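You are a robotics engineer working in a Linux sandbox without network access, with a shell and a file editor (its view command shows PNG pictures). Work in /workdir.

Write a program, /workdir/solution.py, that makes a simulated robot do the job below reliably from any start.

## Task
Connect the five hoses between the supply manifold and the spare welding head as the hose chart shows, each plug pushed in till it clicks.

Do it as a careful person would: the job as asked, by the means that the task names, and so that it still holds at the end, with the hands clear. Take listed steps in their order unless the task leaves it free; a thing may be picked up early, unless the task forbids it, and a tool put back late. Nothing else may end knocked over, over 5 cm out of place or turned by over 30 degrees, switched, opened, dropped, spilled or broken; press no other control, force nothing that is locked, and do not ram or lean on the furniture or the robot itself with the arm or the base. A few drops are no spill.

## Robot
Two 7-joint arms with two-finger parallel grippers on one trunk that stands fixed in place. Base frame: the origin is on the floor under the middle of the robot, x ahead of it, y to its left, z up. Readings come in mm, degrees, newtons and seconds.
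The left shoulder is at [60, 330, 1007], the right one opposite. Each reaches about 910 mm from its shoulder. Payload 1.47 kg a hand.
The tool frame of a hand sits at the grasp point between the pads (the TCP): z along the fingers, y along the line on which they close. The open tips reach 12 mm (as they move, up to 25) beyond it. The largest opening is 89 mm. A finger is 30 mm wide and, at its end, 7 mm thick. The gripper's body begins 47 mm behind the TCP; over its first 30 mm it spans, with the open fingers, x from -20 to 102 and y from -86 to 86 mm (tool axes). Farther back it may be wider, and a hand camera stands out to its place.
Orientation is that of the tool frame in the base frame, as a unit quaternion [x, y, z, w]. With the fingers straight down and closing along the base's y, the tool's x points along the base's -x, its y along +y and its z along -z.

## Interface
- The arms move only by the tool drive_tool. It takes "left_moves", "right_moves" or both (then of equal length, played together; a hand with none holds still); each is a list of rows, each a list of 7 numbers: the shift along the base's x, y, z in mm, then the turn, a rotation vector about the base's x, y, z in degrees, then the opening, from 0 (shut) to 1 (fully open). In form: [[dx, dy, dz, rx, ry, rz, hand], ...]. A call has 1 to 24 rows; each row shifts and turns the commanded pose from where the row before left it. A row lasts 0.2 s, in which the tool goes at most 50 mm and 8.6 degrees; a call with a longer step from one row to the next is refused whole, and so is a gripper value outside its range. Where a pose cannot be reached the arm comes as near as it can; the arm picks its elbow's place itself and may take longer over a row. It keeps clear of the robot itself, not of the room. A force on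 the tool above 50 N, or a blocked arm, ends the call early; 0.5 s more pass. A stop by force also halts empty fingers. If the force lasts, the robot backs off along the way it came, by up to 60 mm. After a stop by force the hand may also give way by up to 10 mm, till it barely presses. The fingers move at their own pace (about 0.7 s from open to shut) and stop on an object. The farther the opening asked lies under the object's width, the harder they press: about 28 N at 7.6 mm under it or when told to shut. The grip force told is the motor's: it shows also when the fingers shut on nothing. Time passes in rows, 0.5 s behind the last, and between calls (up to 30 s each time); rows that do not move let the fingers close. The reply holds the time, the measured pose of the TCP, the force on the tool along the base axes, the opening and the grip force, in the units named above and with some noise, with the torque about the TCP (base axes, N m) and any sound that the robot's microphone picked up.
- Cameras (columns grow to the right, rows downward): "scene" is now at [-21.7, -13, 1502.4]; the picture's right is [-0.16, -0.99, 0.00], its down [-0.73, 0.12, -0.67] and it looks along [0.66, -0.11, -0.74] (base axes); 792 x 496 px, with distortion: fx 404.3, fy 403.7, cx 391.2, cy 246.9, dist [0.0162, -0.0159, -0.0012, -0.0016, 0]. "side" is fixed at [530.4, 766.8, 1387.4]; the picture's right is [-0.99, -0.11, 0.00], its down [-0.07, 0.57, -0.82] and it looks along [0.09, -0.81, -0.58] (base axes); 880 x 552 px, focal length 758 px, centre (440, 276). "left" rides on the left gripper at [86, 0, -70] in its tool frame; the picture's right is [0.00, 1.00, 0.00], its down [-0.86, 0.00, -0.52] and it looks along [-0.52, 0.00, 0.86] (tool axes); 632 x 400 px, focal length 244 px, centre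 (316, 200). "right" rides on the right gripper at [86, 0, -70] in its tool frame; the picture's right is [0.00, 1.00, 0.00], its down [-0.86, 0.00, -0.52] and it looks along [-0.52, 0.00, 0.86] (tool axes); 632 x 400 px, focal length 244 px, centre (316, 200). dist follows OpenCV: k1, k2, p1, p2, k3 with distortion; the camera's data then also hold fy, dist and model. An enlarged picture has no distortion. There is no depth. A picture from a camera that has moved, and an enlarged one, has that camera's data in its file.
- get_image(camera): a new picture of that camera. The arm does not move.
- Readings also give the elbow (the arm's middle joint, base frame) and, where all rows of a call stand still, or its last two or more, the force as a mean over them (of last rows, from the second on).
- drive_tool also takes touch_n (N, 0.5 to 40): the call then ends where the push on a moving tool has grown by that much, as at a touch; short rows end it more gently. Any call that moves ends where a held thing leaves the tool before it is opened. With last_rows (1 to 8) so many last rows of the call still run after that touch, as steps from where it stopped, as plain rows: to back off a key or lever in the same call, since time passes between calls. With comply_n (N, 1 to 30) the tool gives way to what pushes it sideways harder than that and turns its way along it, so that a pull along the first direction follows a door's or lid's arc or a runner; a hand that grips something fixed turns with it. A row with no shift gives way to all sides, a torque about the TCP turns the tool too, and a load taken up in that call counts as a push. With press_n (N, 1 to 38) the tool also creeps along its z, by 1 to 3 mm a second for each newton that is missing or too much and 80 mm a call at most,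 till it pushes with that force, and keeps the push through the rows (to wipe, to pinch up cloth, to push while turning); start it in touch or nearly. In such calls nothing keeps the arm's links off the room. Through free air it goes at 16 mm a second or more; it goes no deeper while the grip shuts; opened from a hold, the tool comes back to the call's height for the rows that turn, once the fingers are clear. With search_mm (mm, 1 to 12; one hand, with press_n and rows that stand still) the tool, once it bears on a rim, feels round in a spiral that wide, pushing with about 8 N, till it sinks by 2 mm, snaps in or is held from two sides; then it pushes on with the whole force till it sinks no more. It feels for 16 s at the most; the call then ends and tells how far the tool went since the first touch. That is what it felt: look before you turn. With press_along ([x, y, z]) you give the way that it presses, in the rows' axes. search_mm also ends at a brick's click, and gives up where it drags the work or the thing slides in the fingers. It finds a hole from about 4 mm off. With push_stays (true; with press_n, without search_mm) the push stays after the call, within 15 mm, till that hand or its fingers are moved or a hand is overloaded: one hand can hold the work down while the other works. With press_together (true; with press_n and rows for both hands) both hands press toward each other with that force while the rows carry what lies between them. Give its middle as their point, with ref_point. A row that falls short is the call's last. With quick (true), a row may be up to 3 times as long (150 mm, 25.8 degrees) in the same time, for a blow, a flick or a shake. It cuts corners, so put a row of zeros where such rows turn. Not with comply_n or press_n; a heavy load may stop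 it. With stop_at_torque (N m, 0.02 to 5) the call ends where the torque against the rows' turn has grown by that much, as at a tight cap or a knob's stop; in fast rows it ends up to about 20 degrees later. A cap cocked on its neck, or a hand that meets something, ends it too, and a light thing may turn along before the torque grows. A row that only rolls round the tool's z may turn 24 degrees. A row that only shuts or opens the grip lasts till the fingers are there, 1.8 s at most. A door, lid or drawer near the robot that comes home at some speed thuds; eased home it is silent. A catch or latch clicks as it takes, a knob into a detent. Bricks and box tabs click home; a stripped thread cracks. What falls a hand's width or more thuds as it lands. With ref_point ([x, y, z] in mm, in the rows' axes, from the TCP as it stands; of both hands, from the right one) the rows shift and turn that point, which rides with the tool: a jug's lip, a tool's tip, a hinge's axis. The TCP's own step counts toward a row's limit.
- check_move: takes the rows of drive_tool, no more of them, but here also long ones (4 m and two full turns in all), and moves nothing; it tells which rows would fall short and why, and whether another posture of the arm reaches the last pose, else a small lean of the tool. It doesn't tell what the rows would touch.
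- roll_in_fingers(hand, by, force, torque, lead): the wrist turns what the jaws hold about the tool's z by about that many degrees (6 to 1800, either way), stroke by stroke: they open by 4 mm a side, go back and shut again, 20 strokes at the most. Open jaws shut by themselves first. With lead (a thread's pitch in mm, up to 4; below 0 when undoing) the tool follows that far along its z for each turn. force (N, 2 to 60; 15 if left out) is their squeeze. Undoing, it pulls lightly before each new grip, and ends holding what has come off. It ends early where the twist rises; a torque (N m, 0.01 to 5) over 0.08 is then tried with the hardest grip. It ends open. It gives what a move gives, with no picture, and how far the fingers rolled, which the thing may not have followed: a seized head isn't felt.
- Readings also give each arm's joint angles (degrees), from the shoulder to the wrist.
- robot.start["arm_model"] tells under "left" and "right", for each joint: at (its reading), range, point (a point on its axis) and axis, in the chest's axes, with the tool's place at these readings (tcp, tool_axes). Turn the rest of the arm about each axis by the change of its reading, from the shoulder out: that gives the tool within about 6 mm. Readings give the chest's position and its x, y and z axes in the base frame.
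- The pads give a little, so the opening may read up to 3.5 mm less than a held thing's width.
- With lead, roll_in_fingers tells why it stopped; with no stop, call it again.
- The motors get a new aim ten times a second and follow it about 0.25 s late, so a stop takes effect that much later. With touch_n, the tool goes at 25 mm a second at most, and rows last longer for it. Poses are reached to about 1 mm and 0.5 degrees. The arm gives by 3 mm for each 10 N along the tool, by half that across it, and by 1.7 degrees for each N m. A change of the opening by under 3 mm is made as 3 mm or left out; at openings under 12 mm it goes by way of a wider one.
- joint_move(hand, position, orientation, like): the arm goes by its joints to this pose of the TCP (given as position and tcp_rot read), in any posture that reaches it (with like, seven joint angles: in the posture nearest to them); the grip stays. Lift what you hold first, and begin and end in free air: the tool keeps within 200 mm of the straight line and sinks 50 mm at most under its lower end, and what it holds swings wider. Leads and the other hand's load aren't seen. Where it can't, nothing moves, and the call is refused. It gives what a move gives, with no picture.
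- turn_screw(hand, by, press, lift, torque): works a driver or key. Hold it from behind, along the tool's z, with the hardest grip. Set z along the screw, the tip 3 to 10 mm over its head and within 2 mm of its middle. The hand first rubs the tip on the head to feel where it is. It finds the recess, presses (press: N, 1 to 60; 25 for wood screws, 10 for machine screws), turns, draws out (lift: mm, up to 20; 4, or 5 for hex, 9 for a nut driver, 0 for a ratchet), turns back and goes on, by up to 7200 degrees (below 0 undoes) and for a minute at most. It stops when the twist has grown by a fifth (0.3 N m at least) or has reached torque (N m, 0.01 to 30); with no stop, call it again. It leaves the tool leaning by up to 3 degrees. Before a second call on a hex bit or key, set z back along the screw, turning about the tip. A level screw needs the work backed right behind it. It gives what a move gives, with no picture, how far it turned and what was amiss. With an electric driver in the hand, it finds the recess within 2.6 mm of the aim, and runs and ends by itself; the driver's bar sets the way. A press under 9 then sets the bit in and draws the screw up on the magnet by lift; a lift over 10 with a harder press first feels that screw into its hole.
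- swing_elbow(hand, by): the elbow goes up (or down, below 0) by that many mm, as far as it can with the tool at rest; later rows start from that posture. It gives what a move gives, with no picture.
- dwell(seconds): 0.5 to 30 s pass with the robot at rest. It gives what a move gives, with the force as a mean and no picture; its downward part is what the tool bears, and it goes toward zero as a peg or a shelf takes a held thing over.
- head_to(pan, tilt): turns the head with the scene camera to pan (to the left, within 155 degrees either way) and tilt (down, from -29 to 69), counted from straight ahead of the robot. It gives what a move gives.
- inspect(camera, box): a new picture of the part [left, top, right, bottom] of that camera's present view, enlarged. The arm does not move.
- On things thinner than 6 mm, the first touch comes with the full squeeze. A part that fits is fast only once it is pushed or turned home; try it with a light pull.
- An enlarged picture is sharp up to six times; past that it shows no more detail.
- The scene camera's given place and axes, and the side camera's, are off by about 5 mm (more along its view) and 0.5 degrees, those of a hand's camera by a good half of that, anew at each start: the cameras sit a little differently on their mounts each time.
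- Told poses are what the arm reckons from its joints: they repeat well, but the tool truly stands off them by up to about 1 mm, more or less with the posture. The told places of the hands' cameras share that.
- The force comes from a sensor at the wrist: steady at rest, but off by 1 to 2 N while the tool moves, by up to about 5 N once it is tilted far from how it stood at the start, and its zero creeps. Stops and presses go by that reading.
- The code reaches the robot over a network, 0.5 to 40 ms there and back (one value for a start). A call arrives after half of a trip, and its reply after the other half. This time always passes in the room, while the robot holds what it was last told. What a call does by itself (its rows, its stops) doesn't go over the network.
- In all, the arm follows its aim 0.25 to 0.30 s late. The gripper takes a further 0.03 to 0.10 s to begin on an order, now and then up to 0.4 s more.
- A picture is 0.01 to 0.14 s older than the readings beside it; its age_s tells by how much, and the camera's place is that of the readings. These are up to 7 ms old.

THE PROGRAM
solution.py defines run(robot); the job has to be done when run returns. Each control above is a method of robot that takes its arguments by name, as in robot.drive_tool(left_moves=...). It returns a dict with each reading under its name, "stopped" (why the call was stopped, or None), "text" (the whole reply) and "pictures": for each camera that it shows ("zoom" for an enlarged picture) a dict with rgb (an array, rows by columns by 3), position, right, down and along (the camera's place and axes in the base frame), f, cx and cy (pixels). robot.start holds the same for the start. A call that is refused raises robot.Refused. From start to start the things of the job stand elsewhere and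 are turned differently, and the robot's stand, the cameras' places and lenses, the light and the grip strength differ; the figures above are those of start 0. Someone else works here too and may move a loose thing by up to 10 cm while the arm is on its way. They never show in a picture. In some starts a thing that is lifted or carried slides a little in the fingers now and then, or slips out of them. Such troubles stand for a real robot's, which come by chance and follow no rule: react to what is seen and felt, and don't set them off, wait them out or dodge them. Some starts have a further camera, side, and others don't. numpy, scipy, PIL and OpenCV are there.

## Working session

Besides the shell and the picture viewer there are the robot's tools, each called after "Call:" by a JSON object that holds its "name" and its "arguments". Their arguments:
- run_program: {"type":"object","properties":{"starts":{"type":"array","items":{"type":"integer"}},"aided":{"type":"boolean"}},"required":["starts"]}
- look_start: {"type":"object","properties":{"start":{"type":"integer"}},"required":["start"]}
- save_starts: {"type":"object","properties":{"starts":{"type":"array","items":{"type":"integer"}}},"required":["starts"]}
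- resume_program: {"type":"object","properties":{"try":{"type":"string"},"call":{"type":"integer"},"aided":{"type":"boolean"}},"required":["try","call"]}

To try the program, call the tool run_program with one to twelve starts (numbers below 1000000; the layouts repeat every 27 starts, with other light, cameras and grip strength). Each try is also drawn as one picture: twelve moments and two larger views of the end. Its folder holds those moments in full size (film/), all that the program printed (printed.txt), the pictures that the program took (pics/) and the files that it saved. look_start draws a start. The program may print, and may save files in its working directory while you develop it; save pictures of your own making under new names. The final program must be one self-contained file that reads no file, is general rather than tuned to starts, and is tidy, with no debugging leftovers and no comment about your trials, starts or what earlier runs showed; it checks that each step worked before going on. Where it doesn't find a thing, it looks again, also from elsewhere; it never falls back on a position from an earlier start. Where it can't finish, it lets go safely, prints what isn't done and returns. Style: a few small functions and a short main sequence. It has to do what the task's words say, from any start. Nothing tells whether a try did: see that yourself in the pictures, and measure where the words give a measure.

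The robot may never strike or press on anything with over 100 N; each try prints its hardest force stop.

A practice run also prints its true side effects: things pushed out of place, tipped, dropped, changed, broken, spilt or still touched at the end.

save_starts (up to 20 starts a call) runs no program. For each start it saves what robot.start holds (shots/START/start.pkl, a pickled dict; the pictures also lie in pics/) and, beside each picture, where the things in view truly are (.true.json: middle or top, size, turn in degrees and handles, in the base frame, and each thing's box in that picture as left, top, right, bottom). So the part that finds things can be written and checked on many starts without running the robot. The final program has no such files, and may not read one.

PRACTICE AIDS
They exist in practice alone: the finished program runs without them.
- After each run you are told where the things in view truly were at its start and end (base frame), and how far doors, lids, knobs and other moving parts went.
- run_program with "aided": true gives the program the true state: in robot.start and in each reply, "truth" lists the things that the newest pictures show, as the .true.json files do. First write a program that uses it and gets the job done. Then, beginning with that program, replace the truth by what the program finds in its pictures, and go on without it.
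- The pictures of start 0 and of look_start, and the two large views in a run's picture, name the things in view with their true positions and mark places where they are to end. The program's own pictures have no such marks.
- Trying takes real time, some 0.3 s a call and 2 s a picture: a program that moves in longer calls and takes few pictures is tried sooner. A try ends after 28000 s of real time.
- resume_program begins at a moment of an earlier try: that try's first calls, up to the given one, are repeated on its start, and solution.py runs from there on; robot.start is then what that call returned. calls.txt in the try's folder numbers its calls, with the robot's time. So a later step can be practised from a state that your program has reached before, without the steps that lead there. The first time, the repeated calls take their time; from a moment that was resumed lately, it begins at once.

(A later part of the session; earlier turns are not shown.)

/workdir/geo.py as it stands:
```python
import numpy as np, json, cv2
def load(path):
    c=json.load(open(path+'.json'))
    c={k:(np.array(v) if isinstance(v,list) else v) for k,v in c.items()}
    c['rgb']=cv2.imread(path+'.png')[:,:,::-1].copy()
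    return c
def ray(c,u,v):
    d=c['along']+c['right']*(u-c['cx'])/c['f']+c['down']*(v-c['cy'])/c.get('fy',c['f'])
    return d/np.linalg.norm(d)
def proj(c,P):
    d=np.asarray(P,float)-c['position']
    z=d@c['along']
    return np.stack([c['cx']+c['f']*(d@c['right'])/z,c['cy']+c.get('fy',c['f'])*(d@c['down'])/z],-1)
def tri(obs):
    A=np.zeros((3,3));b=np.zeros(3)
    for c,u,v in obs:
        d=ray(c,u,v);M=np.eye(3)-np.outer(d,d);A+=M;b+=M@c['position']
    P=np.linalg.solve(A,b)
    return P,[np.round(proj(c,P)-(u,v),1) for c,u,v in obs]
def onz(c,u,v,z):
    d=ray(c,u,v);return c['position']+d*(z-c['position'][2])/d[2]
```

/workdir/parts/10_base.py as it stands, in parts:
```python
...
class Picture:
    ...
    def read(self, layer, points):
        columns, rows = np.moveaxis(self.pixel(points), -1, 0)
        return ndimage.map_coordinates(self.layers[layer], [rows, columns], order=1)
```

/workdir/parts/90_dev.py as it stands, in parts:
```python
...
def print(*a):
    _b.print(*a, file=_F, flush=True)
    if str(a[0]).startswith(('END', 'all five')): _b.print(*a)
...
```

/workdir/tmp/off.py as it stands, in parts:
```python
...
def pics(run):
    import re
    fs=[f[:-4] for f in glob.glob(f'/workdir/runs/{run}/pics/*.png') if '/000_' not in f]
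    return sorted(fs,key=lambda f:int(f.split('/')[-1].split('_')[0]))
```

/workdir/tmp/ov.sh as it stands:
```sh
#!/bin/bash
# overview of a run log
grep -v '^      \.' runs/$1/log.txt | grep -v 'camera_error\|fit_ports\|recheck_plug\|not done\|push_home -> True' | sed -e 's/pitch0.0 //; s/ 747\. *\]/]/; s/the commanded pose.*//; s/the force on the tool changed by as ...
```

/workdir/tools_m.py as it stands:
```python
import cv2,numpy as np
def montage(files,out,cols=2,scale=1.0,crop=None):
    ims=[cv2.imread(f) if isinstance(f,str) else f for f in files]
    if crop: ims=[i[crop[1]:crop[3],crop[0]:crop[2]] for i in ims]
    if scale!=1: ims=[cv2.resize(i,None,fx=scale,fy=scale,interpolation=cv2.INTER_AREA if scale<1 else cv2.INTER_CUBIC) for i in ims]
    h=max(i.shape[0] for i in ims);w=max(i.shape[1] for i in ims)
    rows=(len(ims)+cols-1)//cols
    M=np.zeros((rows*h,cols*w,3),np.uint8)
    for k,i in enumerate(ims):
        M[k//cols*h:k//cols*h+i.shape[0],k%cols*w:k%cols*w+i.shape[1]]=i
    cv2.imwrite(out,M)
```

```bash
cd /workdir && sed -n '/#32 t44/,/#62 /p' runs/027_start5/log.txt | cut -c1-210 | head -24; sed -n '/#68 t152/,/#115 /p' runs/027_start5/log.txt | cut -c1-200 | tail -n +10
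```

```text
  #32 t44 fit_sleeve -> Plug([651.3 -87.1 746.2] yaw119.3 pitch0.0 0.96) ERR [ 1.3 -0.9 -0.8] tilt 90
      .33 t45 r n1 d[-14.8  26.4 -13.1] -> [655.0, -94.8, 870.1] F[0.0, 0.0, 0.1] gap24.8 q[0, 44, 26, 75, -6, 67, -97] 
      .34 t48 r n3 d[  0.6  -0.  -57.5] T7 -> [655.4, -95.0, 812.3] F[0.1, 0.0, 0.3] gap24.8 q[1, 47, 25, 78, -7, 60, -98] 
      .35 t53 r n24 d[  0.2   0.2 -49.1] T4 -> [655.5, -95.1, 767.8] F[-0.2, 0.0, 0.9] gap24.8 q[1, 51, 24, 79, -8, 55, -98] ['stopped in row 23 (right hand): TOUCH; the commanded pose now ']
      .36 t54 r n1 d[0. 0. 0.] -> [655.5, -95.2, 767.9] F[-0.1, -0.1, 0.4] gap13.9 q[1, 51, 24, 79, -8, 55, -98] 
      .37 t56 r n3 d[ 0.  0. 25.] T7 -> [655.1, -94.8, 793.0] F[-0.1, 0.0, -0.5] gap13.9 q[1, 49, 24, 79, -8, 58, -98] 
      .38 t64 r n20 d[-45.1  -0.4 187. ] T7 -> [609.5, -95.0, 979.5] F[0.1, -0.2, -0.4] gap13.9 q[-3, 29, 29, 80, -2, 75, -96] 
      .39 t74 r n24 d[ -9.4  26.4 235.4] T7 -> [600.0, -68.6, 1214.3] F[0.0, -0.3, 0.6] gap13.9 q[-14, 15, 32, 73, 31, 78, -70] 
      .40 t84 r n24 d[ -9.4  26.4 235.4] T7 -> [590.9, -42.2, 1449.1] F[0.6, -0.3, 1.7] gap13.9 q[-12, -2, 33, 76, 41, 42, -40] 
      .41 t86 r n2 d[-0.8  2.2 19.6] T7 -> [590.0, -40.0, 1469.0] F[0.9, -0.5, 1.5] gap13.9 q[-12, -2, 34, 75, 37, 39, -35] 
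      .42 t90 l n16 d[ 176.9 -422.4  124.2] -> [518.4, 57.7, 1124.8] F[0.0, 0.4, -0.2] gap88.7 q[-6, -4, 24, 105, 36, 66, 107] 
      .43 inspect left p14 [('r', [609.0, -21.0, 1474.0], 153), ('r', [581.0, -58.0, 904.0], 19)]
      .44 t91 l n3 d[106.9  18.8   0.4] -> [625.1, 75.9, 1125.6] F[-0.3, 0.1, -0.1] gap88.7 q[-5, 16, 23, 81, 26, 69, 110] 
      .45 inspect left p15 [('r', [609.0, -21.0, 1474.0], 153), ('r', [581.0, -58.0, 904.0], 19)]
  #45 t91 fit_sleeve -> Plug([580.4 -59.9 902. ] yaw-56.7 pitch-70.6 0.90) ERR [ 0.5 -3.6 -7.7] tilt 19
      .46 t92 l n4 d[-109.1  -87.1  -61.9] -> [515.2, -10.5, 1063.8] F[-0.2, 0.1, 0.6] gap88.7 q[1, 1, 28, 110, 34, 51, 111] 
      .47 inspect left p16 [('r', [609.0, -21.0, 1474.0], 153), ('r', [580.0, -67.0, 905.0], 19)]
      .48 t94 l n3 d[109.1  18.4  -0.1] -> [625.1, 7.4, 1063.3] F[0.0, 0.3, -0.4] gap88.7 q[-2, 21, 28, 86, 23, 57, 114] 
      .49 inspect left p17 [('r', [609.0, -21.0, 1474.0], 153), ('r', [555.0, -42.0, 900.0], 14)]
setback: the red plug is not where it should be
      .50 t95 r n1 d[0. 0. 0.] T7 -> [590.1, -40.3, 1468.8] F[0.8, -0.5, 1.6] gap13.9 q[-12, -2, 34, 75, 37, 39, -36] 
      .51 t105 r n24 d[   7.5  -74.9 -224.5] T7 -> [597.2, -114.9, 1243.1] F[0.5, -0.3, 0.8] gap13.9 q[-34, -16, 51, 102, 1, 42, 16] 
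      .52 t116 r n24 d[   7.5  -74.9 -224.5] T7 -> [604.4, -189.0, 1018.3] F[0.2, -0.3, 0.0] gap13.9 q[-39, 17, 66, 102, -36, 65, 73] 
      .53 t123 r n16 d[   5.   -49.9 -149.7] T7 -> [609.1, -238.9, 867.4] F[0.0, -0.2, -0.3] gap13.9 q[-37, 35, 55, 103, -33, 60, 91] 
      .77 t193 l n3 d[-1.2 -6.3 28.8] T7 -> [589.2, 40.3, 1468.3] F[0.1, 0.3, -0.3] gap13.9 q[-73, 12, 109, 78, 10, 33, -21] 
      .78 t197 r n16 d[176.4 421.9 124.5] -> [515.9, -56.5, 1124.2] F[0.1, -0.1, 0.9] gap88.4 q[-10, -5, 27, 106, 37, 66, 107] 
      .79 inspect right p23 [('b', [593.0, 67.0, 910.0], 12), ('b', [608.0, 23.0, 1474.0], 153), ('r', [617.0, -252.0, 753.0], 89)]
      .80 t199 r n3 d[108.6 -19.7   0.3] -> [623.8, -76.7, 1124.3] F[0.1, -0.4, 0.9] gap88.4 q[-8, 16, 26, 82, 26, 68, 110] 
      .81 inspect right p24 [('b', [593.0, 67.0, 911.0], 12), ('b', [608.0, 23.0, 1473.0], 153), ('r', [617.0, -252.0, 753.0], 89)]
  #81 t199 fit_sleeve -> Plug([593.4  68.3 915.1] yaw41.2 pitch-77.8 0.92) ERR [ 1.4  2.1 -1.8] tilt 12
      .82 t201 r n4 d[-94.8  96.3 -47.5] -> [530.1, 19.3, 1076.8] F[0.1, -0.2, 0.9] gap88.4 q[-1, 4, 31, 105, 31, 52, 114] 
      .83 inspect right p25 [('b', [597.0, 68.0, 911.0], 12), ('b', [608.0, 23.0, 1473.0], 154), ('r', [617.0, -252.0, 753.0], 89)]
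      .84 t203 r n3 d[107.2 -18.8  -0. ] -> [636.1, 1.1, 1076.6] F[0.2, -0.2, 0.7] gap88.4 q[-2, 25, 31, 80, 19, 59, 117] 
      .85 inspect right p26 [('b', [596.0, 71.0, 911.0], 13), ('b', [608.0, 23.0, 1474.0], 154), ('r', [617.0, -252.0, 753.0], 89)]
  #85 t203 fit_sleeve -> Plug([597.5  72.1 912.5] yaw22.9 pitch-77.6 0.90) ERR [ 2.6  1.6 -4.3] tilt 13
      .86 t206 r n8 d[ -58.4  -26.2 -150.3] -> [577.7, -25.4, 926.8] F[0.5, -0.5, 2.1] gap45.2 q[-34, 38, 51, 118, 89, 51, 21] 
      .87 t211 r n9 d[15.2 78.5 -7.7] T7 -> [593.3, 52.7, 918.4] F[0.5, -0.4, 2.0] gap45.2 q[-22, 45, 50, 109, 93, 42, 19] 
      .88 t212 r n1 d[0. 0. 0.] -> [593.4, 52.6, 918.4] F[0.5, -0.5, 2.0] gap13.6 q[-22, 45, 50, 109, 93, 42, 19] 
      .89 t222 l n24 d[  -0.9  101.3 -212.8] T7 -> [589.4, 141.4, 1255.0] F[0.0, 0.2, -0.1] gap13.9 q[-108, 20, 135, 105, -19, 42, 7] 
      .89 t222 r n24 d[ -1.8 -51.8  30.3] T7 -> [590.9, -0.3, 949.7] F[-0.2, -0.2, 0.0] gap13.6 q[-1, 40, 28, 75, 24, 76, 66] 
      .90 t232 l n24 d[  -0.9  101.3 -212.8] T7 -> [589.5, 241.7, 1041.6] F[-0.2, 0.2, -0.1] gap13.9 q[-110, 7, 122, 115, -10, 49, 11] 
      .90 t232 r n24 d[ -1.8 -51.8  30.3] T7 -> [588.2, -53.2, 981.1] F[-0.2, 0.0, -0.4] gap13.6 q[10, 25, 23, 84, -10, 72, 44] 
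      .91 t235 l n6 d[ -0.2  25.3 -53.2] T7 -> [589.8, 266.9, 988.2] F[-0.4, 0.2, 0.0] gap13.9 q[-110, -5, 116, 115, 4, 50, 4] 
      .91 t235 r n6 d[ -0.4 -12.9   7.6] T7 -> [587.7, -66.4, 989.0] F[0.0, 0.1, 0.0] gap13.6 q[8, 16, 24, 98, -14, 58, 37] 
      .92 t242 l n16 d[  72.3    0.6 -128.6] T7 -> [661.4, 267.1, 860.3] F[-0.1, 0.1, 0.2] gap13.9 q[-134, -32, 136, 106, 32, 41, -15] 
      .92 t242 r n16 d[  76.7    2.1 -132.5] T7 -> [664.6, -64.2, 855.7] F[-0.1, 0.1, 0.0] gap13.6 q[9, 37, 20, 89, -24, 47, 40] 
      .93 t244 l n5 d[  5.7   0.4 -40.7] T7 -> [666.7, 268.1, 819.1] F[-0.4, 0.2, -0.1] gap13.9 q[-137, -37, 139, 105, 37, 37, -18] 
      .93 t244 r n5 d[  4.8  -0.1 -39.2] T7 -> [670.1, -64.8, 817.0] F[0.1, -0.1, 0.1] gap13.6 q[10, 42, 19, 88, -26, 43, 41] 
      .94 inspect left p27 [('b', [679.0, -64.0, 804.0], 87), ('b', [684.0, 267.0, 799.0], 93), ('r', [617.0, -252.0, 753.0], 89)]
  #94 t244 fit_sleeve -> Plug([676.1 267.7 795.1] yaw-0.5 pitch-0.0 1.00) ERR [-1.9  0.7 -3.9] tilt 93
  #94 t244 recheck_plug -> Plug([ 3.8  0.3 25.5] yaw0.0 pitch13.0 1.00) 
      .95 t245 l n4 d[15.4 -0.5  2.3] -> [682.2, 267.0, 821.5] F[-0.4, 0.2, 0.0] gap13.9 q[-139, -40, 139, 101, 37, 39, -18] 
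      .96 t246 l n2 d[ 3.9  0.6 -0.1] -> [685.6, 267.2, 821.8] F[-0.1, 0.0, -0.3] gap13.9 q[-139, -40, 139, 100, 37, 40, -18] 
      .97 t248 l n14 d[14.  -0.1  0. ] T9 -> [687.6, 267.2, 821.3] F[-0.5, 0.1, 0.1] gap13.9 q[-140, -40, 140, 99, 36, 40, -17] ['stopped in row 7 (left hand): TOUCH; the commanded pose now li']
      .98 t257 l n2 d[0. 0. 0.] P12 -> [697.8, 269.1, 819.1] F[-1.3, -0.3, 0.0] gap13.9 q[-143, -44, 140, 92, 37, 47, -17] ['the left tool went since the first touch: [10.2, 2.0, -2.4]', 'stopped in r
      .99 t259 l n10 d[0. 0. 0.] P30 -> [704.7, 269.0, 818.6] F[-31.6, 0.1, 2.5] gap13.9 q[-145, -47, 140, 87, 36, 52, -16] ['heard: snap']
      .100 t261 l n5 d[0. 0. 0.] P1 -> [703.7, 269.0, 817.8] F[2.1, 0.0, -7.4] gap13.9 q[-144, -46, 140, 90, 37, 49, -17] 
  #100 t261 push_home -> True 
      .101 t263 l n1 d[0. 0. 0.] -> [703.9, 268.9, 818.0] F[0.2, 0.2, 0.0] gap24.8 q[-144, -46, 140, 90, 37, 49, -17] 
      .102 t267 l n10 d[-13.5   1.3  89. ] T7 -> [691.0, 270.7, 909.9] F[0.3, 0.3, 0.2] gap24.8 q[-139, -36, 134, 90, 31, 57, -13] 
      .103 t270 l n11 d[-351.   209.3   90.1] -> [340.9, 478.8, 999.4] F[-0.2, 0.0, 0.1] gap88.7 q[-150, 48, 136, 138, -31, 81, 3] 
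      .104 t274 joint_move left q[-20, -32, -7, 140, -4, 71, -24] 
      .105 inspect right p28 [('b', [679.0, -64.0, 804.0], 88), ('r', [617.0, -252.0, 753.0], 89)]
  #105 t274 fit_sleeve -> Plug([678.5 -64.1 797.6] yaw-0.4 pitch0.3 0.88) ERR [ 5.5 -0.2 -6.4] tilt 88
  #105 t274 recheck_plug -> Plug([ 4.  -0.9 20.7] yaw0.0 pitch12.0 0.88) 
      .106 t276 r n3 d[13.2 -0.5 -0.2] -> [683.1, -65.4, 816.9] F[0.0, 0.1, -0.4] gap13.6 q[10, 44, 19, 84, -25, 44, 40] 
      .107 t277 r n3 d[ 4.2  0.1 -0.1] -> [686.9, -65.3, 816.3] F[0.1, 0.0, -0.3] gap13.6 q[10, 45, 19, 83, -25, 46, 39] 
      .108 t280 r n14 d[14.  -0.1  0. ] T9 -> [695.4, -64.8, 816.2] F[-0.2, -0.1, -0.4] gap13.6 q[10, 46, 18, 80, -25, 47, 38] ['stopped in row 14 (right hand): TOUCH; the commanded pose now ']
      .109 t282 r n10 d[0. 0. 0.] P30 -> [696.7, -64.4, 815.8] F[-33.1, -7.7, 4.8] gap13.6 q[11, 48, 19, 76, -24, 50, 37] 
      .110 t284 r n5 d[0. 0. 0.] P1 -> [696.1, -65.9, 817.2] F[0.2, -0.1, -0.2] gap13.6 q[10, 46, 18, 80, -24, 47, 38] 
  #110 t284 push_home -> False 
      .111 t285 r n1 d[0. 0. 0.] -> [696.1, -65.9, 817.1] F[0.2, 0.0, -0.2] gap25.5 q[10, 46, 18, 80, -24, 47, 38] 
  #112 t289 SOUND ['heard: thud']
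      .112 t289 r n10 d[-18.3  -0.1  88.1] T7 -> [678.4, -65.8, 905.1] F[0.1, -0.2, 0.1] gap25.2 q[10, 37, 20, 81, -21, 55, 36] ['heard: thud']
      .113 t293 r n14 d[-338.4 -414.2   94.9] -> [340.2, -479.0, 1000.2] F[0.0, -0.3, -0.3] gap88.7 q[-24, -32, -3, 140, -2, 71, -26] 
      .114 t297 r n12 d[ 315.3  318.5 -106.4] -> [654.9, -162.8, 894.5] F[0.3, -0.2, 0.6] gap88.7 q[0, 19, 16, 116, -38, 20, 48] 
      .115 inspect right p29 [('r', [617.0, -252.0, 753.0], 89)]
  #115 t297 seat_gap -> None 
```

```bash
cd /workdir && python3 - <<'EOF'
import sys;sys.path.insert(0,'tmp')
from off import *
fs=[f+'.png' for f in pics('027_start5')]
def fit(f,h=330):
    i=cv2.imread(f);k=min(470/i.shape[1],h/i.shape[0]);return cv2.resize(i,None,fx=k,fy=k,interpolation=cv2.INTER_AREA)
montage([fit(fs[i]) for i in (14,15,16,17,25,26,27,28)],'tmp/a.png',4)
EOF
for r in 023_start3 023_start4 023_start7 023_start8 023_start14; do grep -B1 'recheck_plug' runs/$r/log.txt | grep -o 'ERR.*\]' | tr '\n' ' ' | sed 's/ERR //g; s/  */ /g'; echo; done
```

```text
[-0.6 -0.7 -1.4] [-0.3 -0.5 -1.6] [ 0.4 0.2 -0.2] [ 0.1 -0.6 -1. ] [-0.8 -0.5 -2.4] [-5.1 -0.6 -4. ] [-0.6 2. -3.2] [-0.5 -0.4 -1.9] 
[-0.6 -0.8 -1.6] [ 0.4 -0.1 -0.9] [-1.3 -0.5 -2. ] [ 0.7 -0.6 -1.8] [-0.1 -0.8 -0.6] [-5.5 0.1 -4.8] [-4.9 0.4 0.7] [-1.1 -1. -0.8] [-0.9 -0.2 -1.8] 
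[-1.1 0.6 -2. ] [-1. 0.3 -0.9] [-0.8 1.1 -2. ] [-1.3 -0.4 -1.9] [-0.7 -0.2 -2. ] [-0.6 -0.4 -0. ] [-1.2 -0.7 -2. ] [-0.9 0.1 -0.4] [-0.9 -1.3 -1.6] 
[-1.3 -0.5 -0.8] [ 0.3 -1.4 -0.2] [-1.6 -1.4 -1.2] [-0.3 -0.5 -0.1] [-0.8 -0.1 -1.4] [ 0.4 -0.6 -0. ] [-0.3 -1. -1.4] [-1.5 -0.4 -0.9] [ 0.3 -0.9 -3.6] [-0.3 -1.9 -1.3] [ 0.4 -1.3 -2. ] [-0.5 -0.8 -1.6] [ 0.6 -1.5 -0.4] [ 0.1 -1.4 -0.1] 
[-0.6 -0.4 -1. ] [-0.8 0. -1.2] [-1. -0.3 -0.1] [-0.9 0.8 -1.2] [-5.7 -0.7 -4.1] [-0.3 -0. -0.1] [-1.4 0.4 -0.3] [-3.2 1.4 -3.8] 
```

View /workdir/tmp/a.png

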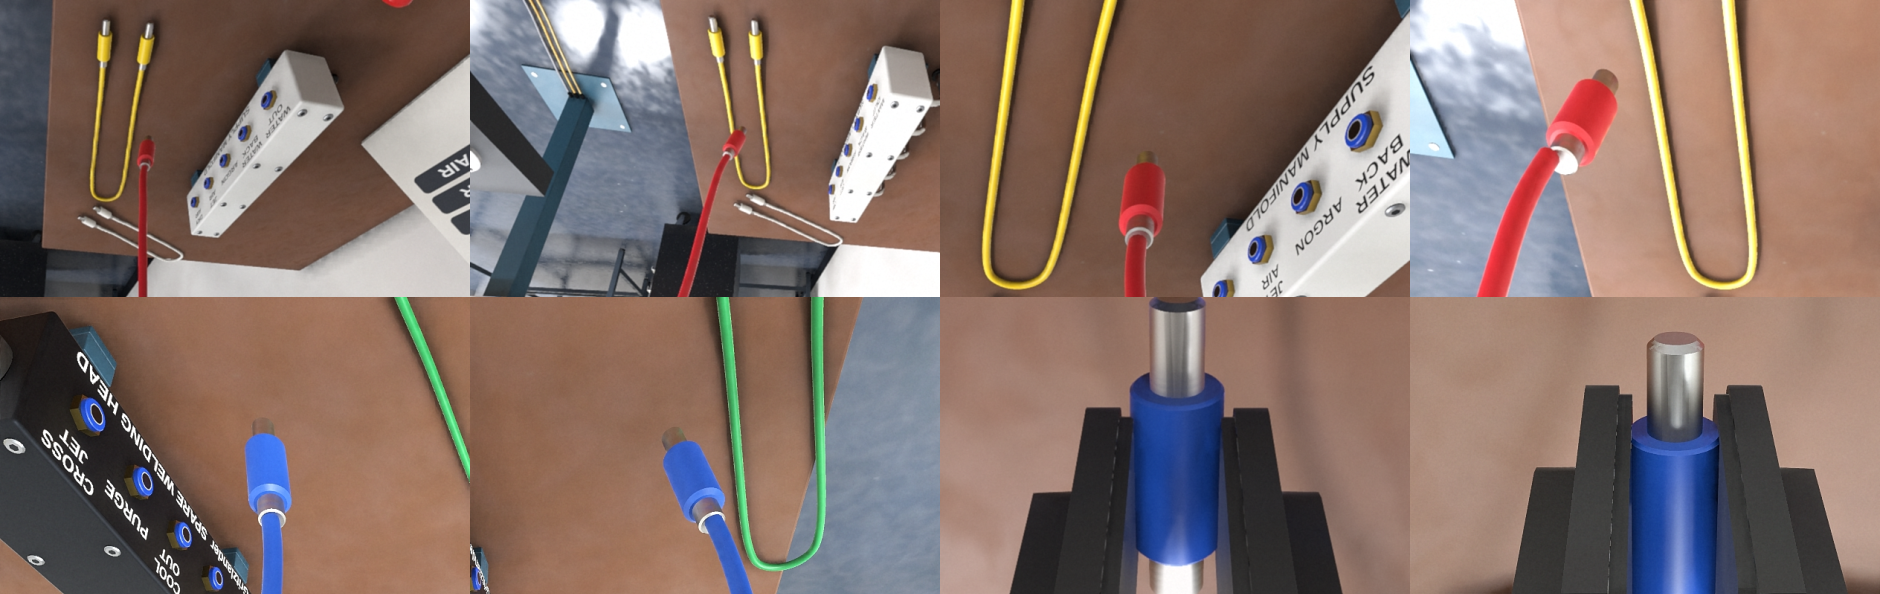

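```bash
cd /workdir && sed -n '/#248 t696/,/#265 /p' runs/027_start5/log.txt | cut -c1-190 | grep -v inspect; for s in 0 10 13; do echo == $s; tmp/ov.sh 027_start$s | grep -v ' fit(' | head -48| cut -c1-110; done
```

```text
  #248 t696 fit_sleeve -> Plug([672.1 -65.4 797.4] yaw0.0 pitch-0.0 0.71) ERR [-0.9 -1.4 -1.6] tilt 90
  #248 t696 recheck_plug -> Plug([-0.9  0.7 18.3] yaw-0.0 pitch11.6 0.71) 
      .249 t698 r n4 d[19.4  1.1  0. ] -> [689.0, -63.4, 815.7] F[-0.2, 0.2, -0.1] gap13.6 q[4, 48, 28, 81, -34, 49, 44] 
      .250 t699 r n2 d[ 3.7 -0.4 -0.2] -> [692.5, -63.8, 814.8] F[-0.1, 0.3, -0.2] gap13.6 q[4, 48, 28, 80, -34, 49, 43] 
      .251 t702 r n14 d[14.  -0.1  0. ] T9 -> [700.9, -64.4, 814.4] F[3.0, 0.9, -1.9] gap13.6 q[4, 50, 28, 77, -33, 50, 42] ['stopped in row 11 (right hand): TOUCH; the commanded pose now ']
      .252 t704 r n10 d[0. 0. 0.] P30 -> [706.6, -64.0, 815.4] F[-31.8, -8.9, 2.7] gap13.6 q[6, 53, 28, 71, -32, 55, 40] 
      .253 t706 r n5 d[0. 0. 0.] P1 -> [705.8, -64.2, 814.8] F[0.5, -1.0, -6.4] gap13.6 q[5, 51, 27, 75, -33, 51, 41] 
  #253 t706 push_home -> False 
      .254 t708 r n1 d[0. 0. 0.] -> [706.0, -64.2, 815.1] F[-0.2, 0.0, 0.2] gap24.5 q[5, 51, 27, 75, -33, 51, 41] 
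      .255 t712 r n10 d[-17.4   0.1  88.3] T7 -> [689.0, -63.9, 905.6] F[-0.1, 0.0, 0.0] gap24.5 q[4, 41, 30, 76, -28, 58, 39] 
      .256 t715 r n14 d[-349.  -416.1   94.4] -> [340.2, -480.0, 999.3] F[-0.2, 0.2, -0.4] gap88.7 q[-36, -32, 6, 141, 4, 71, -32] 
      .257 t719 r n12 d[ 315.3  319.5 -105.5] -> [655.6, -161.0, 894.4] F[0.0, 0.2, 0.6] gap88.7 q[-11, 21, 29, 115, -46, 23, 53] 
  #258 t719 seat_gap -> 2.399999999999963 
      .259 t721 r n4 d[ 17.3  96.7 -11.5] -> [672.7, -64.0, 881.1] F[-0.3, 0.0, -0.2] gap24.8 q[-1, 41, 35, 84, -34, 55, 44] 
      .260 t725 r n9 d[  0.2  -0.3 -68.2] T7 -> [673.1, -62.8, 814.0] F[0.0, 0.0, 0.1] gap24.8 q[1, 46, 31, 86, -38, 47, 47] 
      .261 t726 r n1 d[0. 0. 0.] -> [673.0, -63.1, 813.9] F[-0.2, -0.4, 0.2] gap4.8 q[1, 46, 31, 86, -38, 47, 47] 
      .262 t728 r n1 d[0. 0. 0.] -> [673.1, -63.1, 814.0] F[-0.2, 0.1, 0.0] gap24.8 q[1, 46, 31, 86, -38, 47, 47] 
      .263 t732 r n9 d[-18.8   0.4  88. ] T7 -> [653.8, -63.0, 902.6] F[-0.1, 0.2, 0.2] gap24.8 q[-2, 36, 37, 88, -33, 55, 44] 
      .264 t733 r n3 d[  1.7 -97.5  -8.8] -> [656.0, -160.8, 893.4] F[0.1, -0.2, 0.4] gap88.7 q[-11, 22, 29, 115, -47, 23, 54] 
  #265 t733 seat_gap -> 2.399999999999995 
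== 0
  #26 t33 best(10.8 blue left->HOSE173 [678. 214.] az-83 tilt15 None) 
  #28 t37 confirm(15.2 blue left->HOSE132 [656. 154.] az-46 tilt15 None) 
setback: the blue plug is not where it should be
  #53 t123 best(1.6 red right->plug [ 640. -113.] az120 tilt12 Plug([ 638. -110. ] yaw120.0 1.05)) 
  #55 t126 confirm(4.0 red right->plug [ 640. -110.] az120 tilt12 Plug([ 637.8 -107.2 ] yaw120.0 1.05)) 
setback: the red plug is not where it should be
  #84 t224 best(6.7 blue left->HOSE70 [640. 300.] az60 tilt0 None) 
  #86 t229 confirm(9.6 blue left->HOSE116 [628. 234.] az-15 tilt8 None) 
setback: the blue plug is not where it should be
  #137 t402 best(6.2 blue right->plug [ 626. -247.] az-53 tilt12 Plug([ 628. -250. ] yaw-52.5 1.05)) 
  #139 t405 confirm(8.6 blue right->HOSE88 [ 526. -237.] az38 tilt0 None) 
setback: the blue plug is not where it should be
  #169 t502 best(4.1 blue right->plug [ 692. -277.] az23 tilt25 Plug([ 694. -276. ] yaw22.5 1.05)) 
  #171 t506 confirm(6.4 blue right->plug [ 687. -278.] az23 tilt25 Plug([ 689.6 -277.  ] yaw22.5 1.05)) 
setback: the blue plug is not where it should be
  #201 t606 best(10.6 blue right->HOSE79 [ 574. -180.] az-98 tilt0 None) 
  #203 t610 confirm(12.4 blue right->HOSE80 [ 576. -174.] az-98 tilt0 None) 
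setback: the blue plug is not where it should be
  #229 t703 best(9.2 blue right->plug [622. -35.] az120 tilt12 Plug([620. -32.] yaw120.0 0.98)) 
  #231 t708 confirm(9.1 blue right->plug [618. -34.] az135 tilt12 Plug([615.8 -31.2] yaw135.0 1.04)) 
setback: the blue plug is not where it should be
  #261 t808 best(10.5 red right->HOSE72 [ 634. -212.] az120 tilt0 None) 
  #263 t811 confirm(10.3 red right->HOSE112 [ 548. -128.] az-98 tilt0 None) 
  #270 t834 SOUND ['heard: thud, thud']
  #328 t1014 best(6.2 yellow right->HOSE77 [564. -60.] az120 tilt0 None) 
  #330 t1018 confirm(7.7 yellow right->HOSE112 [580. -86.] az120 tilt0 None) 
  #391 t1214 push_home -> False 
  #396 t1226 seat_gap -> 1.7999999999999403 
  #403 t1239 seat_gap -> 1.7999999999999226 
  #410 t1252 seat_gap -> 1.5999999999999197 
  #413 t1255 best(3.4 green left->plug [627.  17.] az-112 tilt12 Plug([626.  14.] yaw-112.5 1.05)) 
  #415 t1259 confirm(4.0 green left->plug [627.  19.] az-112 tilt12 Plug([625.4  15.4] yaw-112.5 1.05)) 
  #461 t1392 push_home -> False 
  #466 t1404 seat_gap -> None 
  #469 t1408 best(12.0 green left->plug [708. 317.] az-0 tilt12 Plug([712.1 316.8 797.4] yaw-0.1 pitch-0.0 1.0
  #473 t1419 SOUND ['heard: pop']
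setback: the right hand did not arrive (out of reach)
  #519 t1560 best(12.0 green left->plug [708. 317.] az-0 tilt12 Plug([712.1 316.8 797.4] yaw-0.1 pitch-0.0 1.0
  #523 t1572 SOUND ['heard: pop']
setback: the left hand did not arrive (stopped in row 13 (left hand): TOUCH; 
  #532 t1620 SOUND ['heard: thud']
  #533 t1624 SOUND ['heard: thud']
  #538 t1628 best(1.5 white right->plug [ 630. -380.] az-173 tilt12 Plug([ 626. -380. ] yaw-172.5 1.05)) 
  #540 t1631 confirm(3.4 white right->plug [ 637. -423.] az-173 tilt12 Plug([ 633.6 -423.5 ] yaw-172.5 1.05)) 
setback: the white plug is not where it should be
  #570 t1709 best(7.7 white right->HOSE60 [ 584. -198.] az-30 tilt0 None) 
  #572 t1712 confirm(8.0 white right->HOSE95 [ 520. -136.] az142 tilt0 None) 
setback: the white plug is not where it should be
== 10
  #26 t34 best(4.7 blue left->plug [652. 104.] az-98 tilt12 Plug([652. 100.] yaw-97.5 1.05)) 
  #28 t39 confirm(4.0 blue left->plug [653. 103.] az-98 tilt12 Plug([652.5  99.6] yaw-97.5 1.05)) 
setback: the fingers closed to 0.0 mm instead of on the blue plug
  #67 t157 best(4.6 red right->plug [622. -58.] az83 tilt12 Plug([622. -54.] yaw82.5 1.05)) 
  #69 t161 confirm(4.0 red right->plug [623. -55.] az83 tilt12 Plug([623.5 -51.6] yaw82.5 1.05)) 
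setback: the red plug is not where it should be
  #103 t264 best(3.8 red right->plug [ 622. -245.] az-60 tilt12 Plug([ 624. -248. ] yaw-60.0 1.04)) 
  #105 t267 confirm(6.5 red right->plug [ 648. -230.] az-30 tilt25 Plug([ 650.2 -230.8 ] yaw-30.0 1.05)) 
  #139 t368 push_home -> False 
  #153 t400 seat_gap -> 3.000000000000121 
  #160 t414 seat_gap -> 3.0000000000000924 
  #167 t426 seat_gap -> 3.1999999999999673 
  #170 t429 best(6.1 blue left->plug [592. 244.] az83 tilt12 Plug([592. 248.] yaw82.5 1.05)) 
  #172 t432 confirm(6.2 blue left->plug [593. 245.] az83 tilt12 Plug([593.5 248.4] yaw82.5 1.03)) 
setback: the blue plug is not where it should be
  #205 t534 best(0.0 yellow right->plug [560. -70.] az83 tilt12 Plug([560. -66.] yaw82.5 1.05)) 
  #207 t538 confirm(1.7 yellow right->plug [513. -61.] az83 tilt12 Plug([513.5 -57.6] yaw82.5 1.05)) 
setback: the yellow plug is not where it should be
  #242 t646 best(7.7 yellow right->HOSE63 [ 588. -196.] az-38 tilt0 None) 
  #244 t649 confirm(10.1 yellow right->HOSE56 [ 590. -200.] az-45 tilt0 None) 
setback: the yellow plug is not where it should be
  #269 t739 best(8.2 yellow right->HOSE58 [ 614. -242.] az-60 tilt0 None) 
  #271 t743 confirm(11.2 yellow right->HOSE70 [ 604. -232.] az-60 tilt0 None) 
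setback: the yellow plug is not where it should be
  #297 t834 best(10.0 yellow right->HOSE144 [ 560. -182.] az-53 tilt0 None) 
  #299 t838 confirm(10.7 yellow right->HOSE146 [ 588. -166.] az-68 tilt0 None) 
  #366 t1054 push_home -> False 
  #368 t1059 SOUND ['heard: thud']
  #372 t1067 seat_gap -> None 
  #375 t1071 best(12.0 yellow left->plug [709. 126.] az0 tilt12 Plug([713.1 125.6 795.5] yaw0.5 1.00)) 
  #379 t1086 SOUND ['heard: pop']
setback: the yellow plug is not where it should be
  #397 t1162 SOUND ['heard: thud, thud, thud']
  #400 t1167 best(8.1 blue left->HOSE62 [602. 186.] az112 tilt0 None) 
  #402 t1170 confirm(5.8 blue left->plug [566. 236.] az98 tilt12 Plug([566. 240.] yaw97.5 0.96)) 
  #452 t1306 best(1.2 green right->plug [559.  69.] az-67 tilt12 Plug([560.  66.] yaw-67.5 0.96)) 
  #454 t1310 confirm(3.3 green right->plug [559.  69.] az-67 tilt12 Plug([560.6  65.4] yaw-67.5 0.99)) 
setback: the right hand did not arrive (stopped in row 19 (right hand): TOUCH; 
  #475 t1363 best(0.8 green right->plug [ 617. -239.] az-67 tilt12 Plug([ 618. -242. ] yaw-67.5 1.05)) 
  #477 t1366 confirm(3.7 green right->plug [ 613. -235.] az-67 tilt12 Plug([ 614.6 -238.6 ] yaw-67.5 1.05)) 
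  #527 t1500 best(4.4 white right->plug [ 681. -424.] az-142 tilt12 Plug([ 678. -426. ] yaw-142.5 1.05)) 
  #529 t1503 confirm(4.4 white right->plug [ 680. -422.] az-142 tilt12 Plug([ 676.9 -423.8 ] yaw-142.5 1.05)) 
  #580 t1657 best_spot -> None 
  #582 t1661 seat_gap -> 0.4000000000000803 
  #582 t1661 seat_gap -> 3.0000000000000533 
  #582 t1661 seat_gap -> 0.8000000000000149 
  #582 t1661 seat_gap -> None 
  #582 t1661 seat_gap -> 0.7999999999999972 
== 13
  #26 t32 best(5.5 red right->plug [668.  14.] az83 tilt12 Plug([668.  18.] yaw82.5 1.05)) 
  #28 t37 confirm(4.6 red right->plug [669.  15.] az83 tilt12 Plug([669.5  18.4] yaw82.5 1.05)) 
  #63 t140 push_home -> False 
  #77 t172 seat_gap -> None 
  #80 t176 best(12.0 red right->plug [ 707. -112.] az0 tilt12 Plug([ 711.  -111.9  796.5] yaw0.3 1.00)) 
  #84 t189 SOUND ['heard: pop']
setback: the red plug is not where it should be
  #109 t273 best(4.1 blue left->plug [640. 142.] az-98 tilt12 Plug([640. 138.] yaw-97.5 1.05)) 
  #111 t277 confirm(4.0 blue left->plug [641. 139.] az-98 tilt12 Plug([640.5 135.6] yaw-97.5 1.04)) 
  #163 t419 best(5.5 red right->plug [ 626. -183.] az15 tilt12 Plug([ 630. -182. ] yaw15.0 1.05)) 
  #165 t422 confirm(5.9 red right->plug [ 623. -184.] az15 tilt12 Plug([ 626.5 -183.  ] yaw15.0 1.05)) 
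  #176 t457 SOUND ['heard: thud']
  #216 t559 best(6.9 yellow right->HOSE107 [ 646. -180.] az53 tilt0 None) 
  #218 t563 confirm(7.2 yellow right->HOSE90 [ 564. -114.] az75 tilt0 None) 
setback: the yellow plug is not where it should be
  #244 t658 best(1.3 yellow right->plug [ 649. -312.] az-75 tilt12 Plug([ 650. -316. ] yaw-75.0 1.05)) 
  #246 t661 confirm(3.7 yellow right->plug [ 648. -311.] az-75 tilt12 Plug([ 649.  -314.5 ] yaw-75.0 1.05)) 
setback: the yellow plug is not where it should be
  #279 t762 best(8.5 yellow right->HOSE114 [ 530. -174.] az-23 tilt0 None) 
  #281 t765 confirm(9.7 yellow right->HOSE132 [ 538. -142.] az-45 tilt0 None) 
setback: the yellow plug does not find its port
  #363 t1001 best(2.1 yellow right->plug [ 614. -171.] az-53 tilt12 Plug([ 616. -174. ] yaw-52.5 1.05)) 
  #365 t1005 confirm(5.1 yellow right->plug [ 612. -170.] az-53 tilt12 Plug([ 613.8 -173.1 ] yaw-52.5 1.05)) 
setback: the yellow plug is not where it should be
  #374 t1015 best(5.1 yellow right->plug [ 614. -171.] az-53 tilt12 Plug([ 616. -174. ] yaw-52.5 1.05)) 
  #376 t1019 confirm(8.1 yellow right->plug [ 612. -170.] az-53 tilt12 Plug([ 613.8 -173.1 ] yaw-52.5 1.05)) 
setback: the yellow plug is not where it should be
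  #385 t1028 best(8.1 yellow right->plug [ 614. -171.] az-53 tilt12 Plug([ 616. -174. ] yaw-52.5 1.05)) 
  #387 t1031 confirm(11.1 yellow right->plug [ 612. -170.] az-53 tilt12 Plug([ 613.8 -173.1 ] yaw-52.5 1.05)) 
setback: the yellow plug is not where it should be
  #396 t1039 best(11.1 yellow right->plug [ 614. -171.] az-53 tilt12 Plug([ 616. -174. ] yaw-52.5 1.05)) 
  #398 t1042 confirm(14.1 yellow right->plug [ 612. -170.] az-53 tilt12 Plug([ 613.8 -173.1 ] yaw-52.5 1.05)) 
setback: the yellow plug is not where it should be
  #407 t1050 best(12.0 yellow left->plug [708. 124.] az0 tilt12 Plug([712.  124.4 797. ] yaw0.4 1.00)) 
  #411 t1062 SOUND ['heard: pop']
  #448 t1176 push_home -> False 
  #453 t1189 seat_gap -> 3.600000000000051 
  #460 t1202 seat_gap -> 3.8000000000001286 
  #467 t1215 seat_gap -> 3.6000000000000796 
  #470 t1218 best(6.7 green left->HOSE41 [594.  88.] az-98 tilt0 None) 
  #472 t1222 confirm(7.0 green left->HOSE81 [598. 126.] az-98 tilt0 None) 
setback: the fingers closed to 0.0 mm instead of on the green plug
  #523 t1405 SOUND ['heard: thud, thud']
  #527 t1409 best(1.6 white right->plug [ 572. -388.] az-173 tilt12 Plug([ 568. -388. ] yaw-172.5 1.05)) 
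  #529 t1411 confirm(3.5 white right->plug [ 573. -435.] az-173 tilt12 Plug([ 569.6 -435.5 ] yaw-172.5 1.05)) 
setback: the white plug is not where it should be
END calls 557 clock 1491.6 real 3197
```

```bash
cd /workdir && cat > tmp/hang.py <<'EOF'
import sys,re,ast
import numpy as np
for run in sys.argv[1:]:
    L=open(f'runs/{run}/log.txt').read().split('\n');pos={};row=None;print('==',run)
    for l in L:
        m=re.search(r'\.(\d+) t\d+ ([lr]) n.*?-> (\[.*?\])',l)
        if m: pos[m.group(2)]=np.array(ast.literal_eval(m.group(3)))
        m=re.search(r'(best|confirm)_spot -> Spot\(\S+ (\S+) \S+->(\S+)',l)
        if m: col,kind=m.group(2),m.group(3)
        m=re.search(r'\.(\d+) inspect (l|r)\w+ p(\d+) (\[.*)',l)
        if m and m.group(2) in pos:
            o='l' if m.group(2)=='r' else 'r'
            if o in pos and pos[o][2]>1250:
                T=sorted([t for t in ast.literal_eval(m.group(4)) if t[0]==col[0]],key=lambda t:t[1][2])
                if row is None: row=f'#{m.group(1)} p{m.group(3)} {col} {kind} {o} z{pos[o][2]:.0f}:'
                row+=' %s/%d'%(','.join('%d'%v for v in np.array(T[0][1])-pos[o]),T[0][2]) if T else ' ?'
        if row and 'fit_sleeve' in l: row+=' E'+re.sub(r' +',',',re.search(r'ERR \[ *(.*?) *\]',l).group(1)) if 'ERR' in l else ' fit'
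        if row and (l.startswith('setback') or ' T7 ' in l): print(row,l[9:40] if l.startswith('setback') else '');row=None
EOF
python3 tmp/hang.py 027_start0 027_start10 027_start13
```

```text
== 027_start0
#39 p12 blue HOSE132 l z1378: 74,8,-386/53 75,6,-385/53 the blue plug is not where it s
#70 p19 red plug r z1469: -7,-16,-553/24 -7,-16,-553/24 the red plug is not where it sh
#97 p24 blue HOSE116 l z1389: 29,-4,-381/42 30,-4,-381/42 E0.7,0.5,-1.2 29,-4,-381/42 29,-4,-381/42 E0.7,-1.6,-1.7 
#118 p28 blue HOSE116 r z1468: 15,-22,-513/54 15,-22,-513/54 E-0.5,-0.6,-1.2 15,-22,-513/54 15,-22,-513/54 the blue plug is not where it s
#150 p35 blue HOSE88 r z1408: -57,25,-440/53 -53,32,-439/53 E-1.8,-15.8,-10.8 -54,33,-439/54 -55,31,-439/54 the blue plug is not where it s
#186 p44 blue plug r z1470: -41,6,-512/53 -43,7,-513/53 the blue plug is not where it s
#214 p49 blue HOSE80 r z1412: -45,-26,-457/53 -48,-28,-456/54 the blue plug is not where it s
#246 p56 blue plug r z1470: -57,56,-516/42 -57,59,-516/42 the blue plug is not where it s
#274 p61 red HOSE112 r z1393: 19,19,-442/16 20,21,-442/16 E-2.2,-1.,-1.3 18,20,-441/16 18,20,-441/16 E-0.8,1.8,-1.2 
#294 p65 red HOSE112 l z1473: -21,13,-557/25 -21,13,-557/24 E0.1,-2.5,-1.6 -21,13,-557/24 -21,13,-557/24 E1.1,-1.8,-0.9 
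#341 p74 yellow HOSE112 r z1391: 32,24,-459/6 33,24,-458/6 E0.9,-2.3,-7.7 37,27,-458/7 36,26,-458/7 E0.3,1.7,-3.4 
#362 p78 yellow HOSE112 l z1472: -37,0,-564/3 -37,0,-564/3 E2.2,-1.5,-2.5 -37,0,-564/3 -37,0,-564/3 E1.8,-2.2,-3.6 
#430 p92 green plug l z1470: 9,28,-566/5 9,28,-566/5 E1.8,-1.5,-1.3 11,30,-566/5 18,33,-565/7 E2.8,10.3,-10.8 
#480 p101 green plug l z1469: 9,33,-563/9 10,26,-564/8 E2.1,6.4,-8.3 10,26,-564/9 13,30,-563/9 E2.,-0.1,-5.8 
#583 p119 white HOSE95 r z1402: 59,58,-267/3 54,53,-266/5 the white plug is not where it 
== 027_start10
#43 p14 blue plug l z1469: 4,31,-563/5 4,31,-563/5 E-2.,-0.1,0.4 4,31,-563/5 -1,27,-564/4 E-3.1,-7.4,2.6 
#84 p23 red plug r z1470: 9,-28,-564/5 8,-28,-565/5 E1.6,1.4,-0.2 6,-35,-564/5 -2,-24,-566/4 the red plug is not where it sh
#120 p32 red plug r z1468: -43,-2,-559/5 -43,-2,-559/5 E2.3,-1.3,-4. -43,-2,-559/5 -43,-2,-559/5 E2.5,-0.7,-4.9 
#187 p46 blue plug l z1472: 4,29,-562/5 4,29,-562/5 E-1.7,-0.2,-0.8 4,29,-562/5 -3,19,-563/3 the blue plug is not where it s
#222 p55 yellow plug r z1469: 8,-30,-562/5 8,-30,-562/5 E2.,4.6,2.2 8,-30,-562/5 2,-22,-560/5 the yellow plug is not where it
#255 p62 yellow HOSE56 r z1430: 20,16,54/170 20,16,54/170 the yellow plug is not where it
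#283 p67 yellow HOSE70 r z1421: 29,36,65/153 29,36,66/153 the yellow plug is not where it
#310 p72 yellow HOSE146 r z1370: 21,45,-429/6 21,45,-428/6 E1.9,-0.9,-5.8 21,45,-429/6 21,45,-429/6 E1.2,1.5,-2.4 
#330 p76 yellow HOSE146 l z1468: -46,18,-561/5 -46,18,-561/5 E-2.1,0.3,-2.4 -46,18,-561/5 -46,18,-561/5 E-1.,1.6,-5.3 
#386 p86 yellow plug l z1470: -41,17,-563/5 -41,16,-563/5 the yellow plug is not where it
#417 p93 blue plug l z1473: -21,37,-547/4 -19,32,-546/5 E-2.6,12.8,-5.6 -15,35,-547/5 -15,41,-546/5 E-1.1,-3.9,2.3 
#492 p109 green plug r z1468: -32,5,-569/5 -32,5,-569/5 E2.3,-1.9,-1.7 -32,5,-569/5 -32,5,-569/5 E2.4,0.1,-3.6 
#544 p120 white plug r z1469: -31,7,-566/5 -31,7,-566/5 E1.9,0.5,-1.5 -31,7,-566/5 -31,7,-566/5 E1.7,0.5,-1.1 
== 027_start13
#43 p14 red plug r z1470: 10,-28,-561/5 10,-28,-561/5 E1.,0.,0.2 8,-33,-560/5 22,-34,-560/7 E-1.7,-17.,-18.1 
#91 p23 red plug r z1470: 7,-30,-560/5 7,-30,-560/5 E0.3,1.9,1. 6,-36,-561/5 -3,-22,-562/3 the red plug is not where it sh
#126 p32 blue plug l z1471: 7,29,-563/5 7,29,-563/5 E1.9,-0.4,-2.4 7,29,-563/5 2,23,-561/5 E4.7,1.5,-2.9 
#180 p43 red plug r z1469: -33,4,-559/5 -33,4,-559/5 E0.9,-0.2,-0.1 -33,4,-559/5 -33,4,-559/5 E0.9,1.,-2.3 
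#229 p52 yellow HOSE90 r z1406: 36,20,-481/6 31,5,-482/4 the yellow plug is not where it
#261 p59 yellow plug r z1468: 12,-35,-563/5 13,-35,-563/5 E0.7,-3.4,-2.8 14,-45,-561/6 8,-27,-562/5 the yellow plug is not where it
#292 p66 yellow HOSE132 r z1375: 36,26,-439/5 36,26,-439/5 E1.2,-1.8,-3.5 36,25,-439/5 36,25,-439/5 E0.7,1.3,-2.8 
#312 p70 yellow HOSE132 l z1472: -35,20,-563/8 -41,7,-562/9 E2.4,-7.3,6.4 -41,7,-562/9 -41,7,-562/9 E1.,0.4,-4.2 
#418 p100 yellow plug l z1470: -40,15,-563/8 -38,2,-562/8 E-2.,16.8,-11.2 -38,3,-563/8 -38,3,-563/8 E1.5,-0.6,-3.4 
#483 p112 green HOSE81 l z1412: -9,-36,-489/5 -8,-35,-489/5 E1.2,0.1,-3.9 -7,-33,-489/5 -6,-34,-490/5 E1.,0.9,-4.5 
#504 p116 green HOSE81 r z1472: -38,-8,-566/20 -30,-16,-567/19 E-0.1,-8.5,-9.5 -41,-23,-565/20 -37,-24,-565/19 E-0.2,-0.9,-7.2 
```

```bash
cd /workdir && python3 - <<'EOF'
import sys;sys.path.insert(0,'tmp')
from off import *
def fit(f,h=330):
    i=cv2.imread(f+'.png');k=min(470/i.shape[1],h/i.shape[0]);return cv2.resize(i,None,fx=k,fy=k,interpolation=cv2.INTER_AREA)
a,b,c=pics('027_start0'),pics('027_start10'),pics('027_start13')
montage([fit(f) for f in (a[12],a[13],a[19],a[20],b[62],b[63],b[86],b[87],a[119],a[120],c[52],c[53])],'tmp/a.png',4)
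EOF
```

```text
(no output)
```

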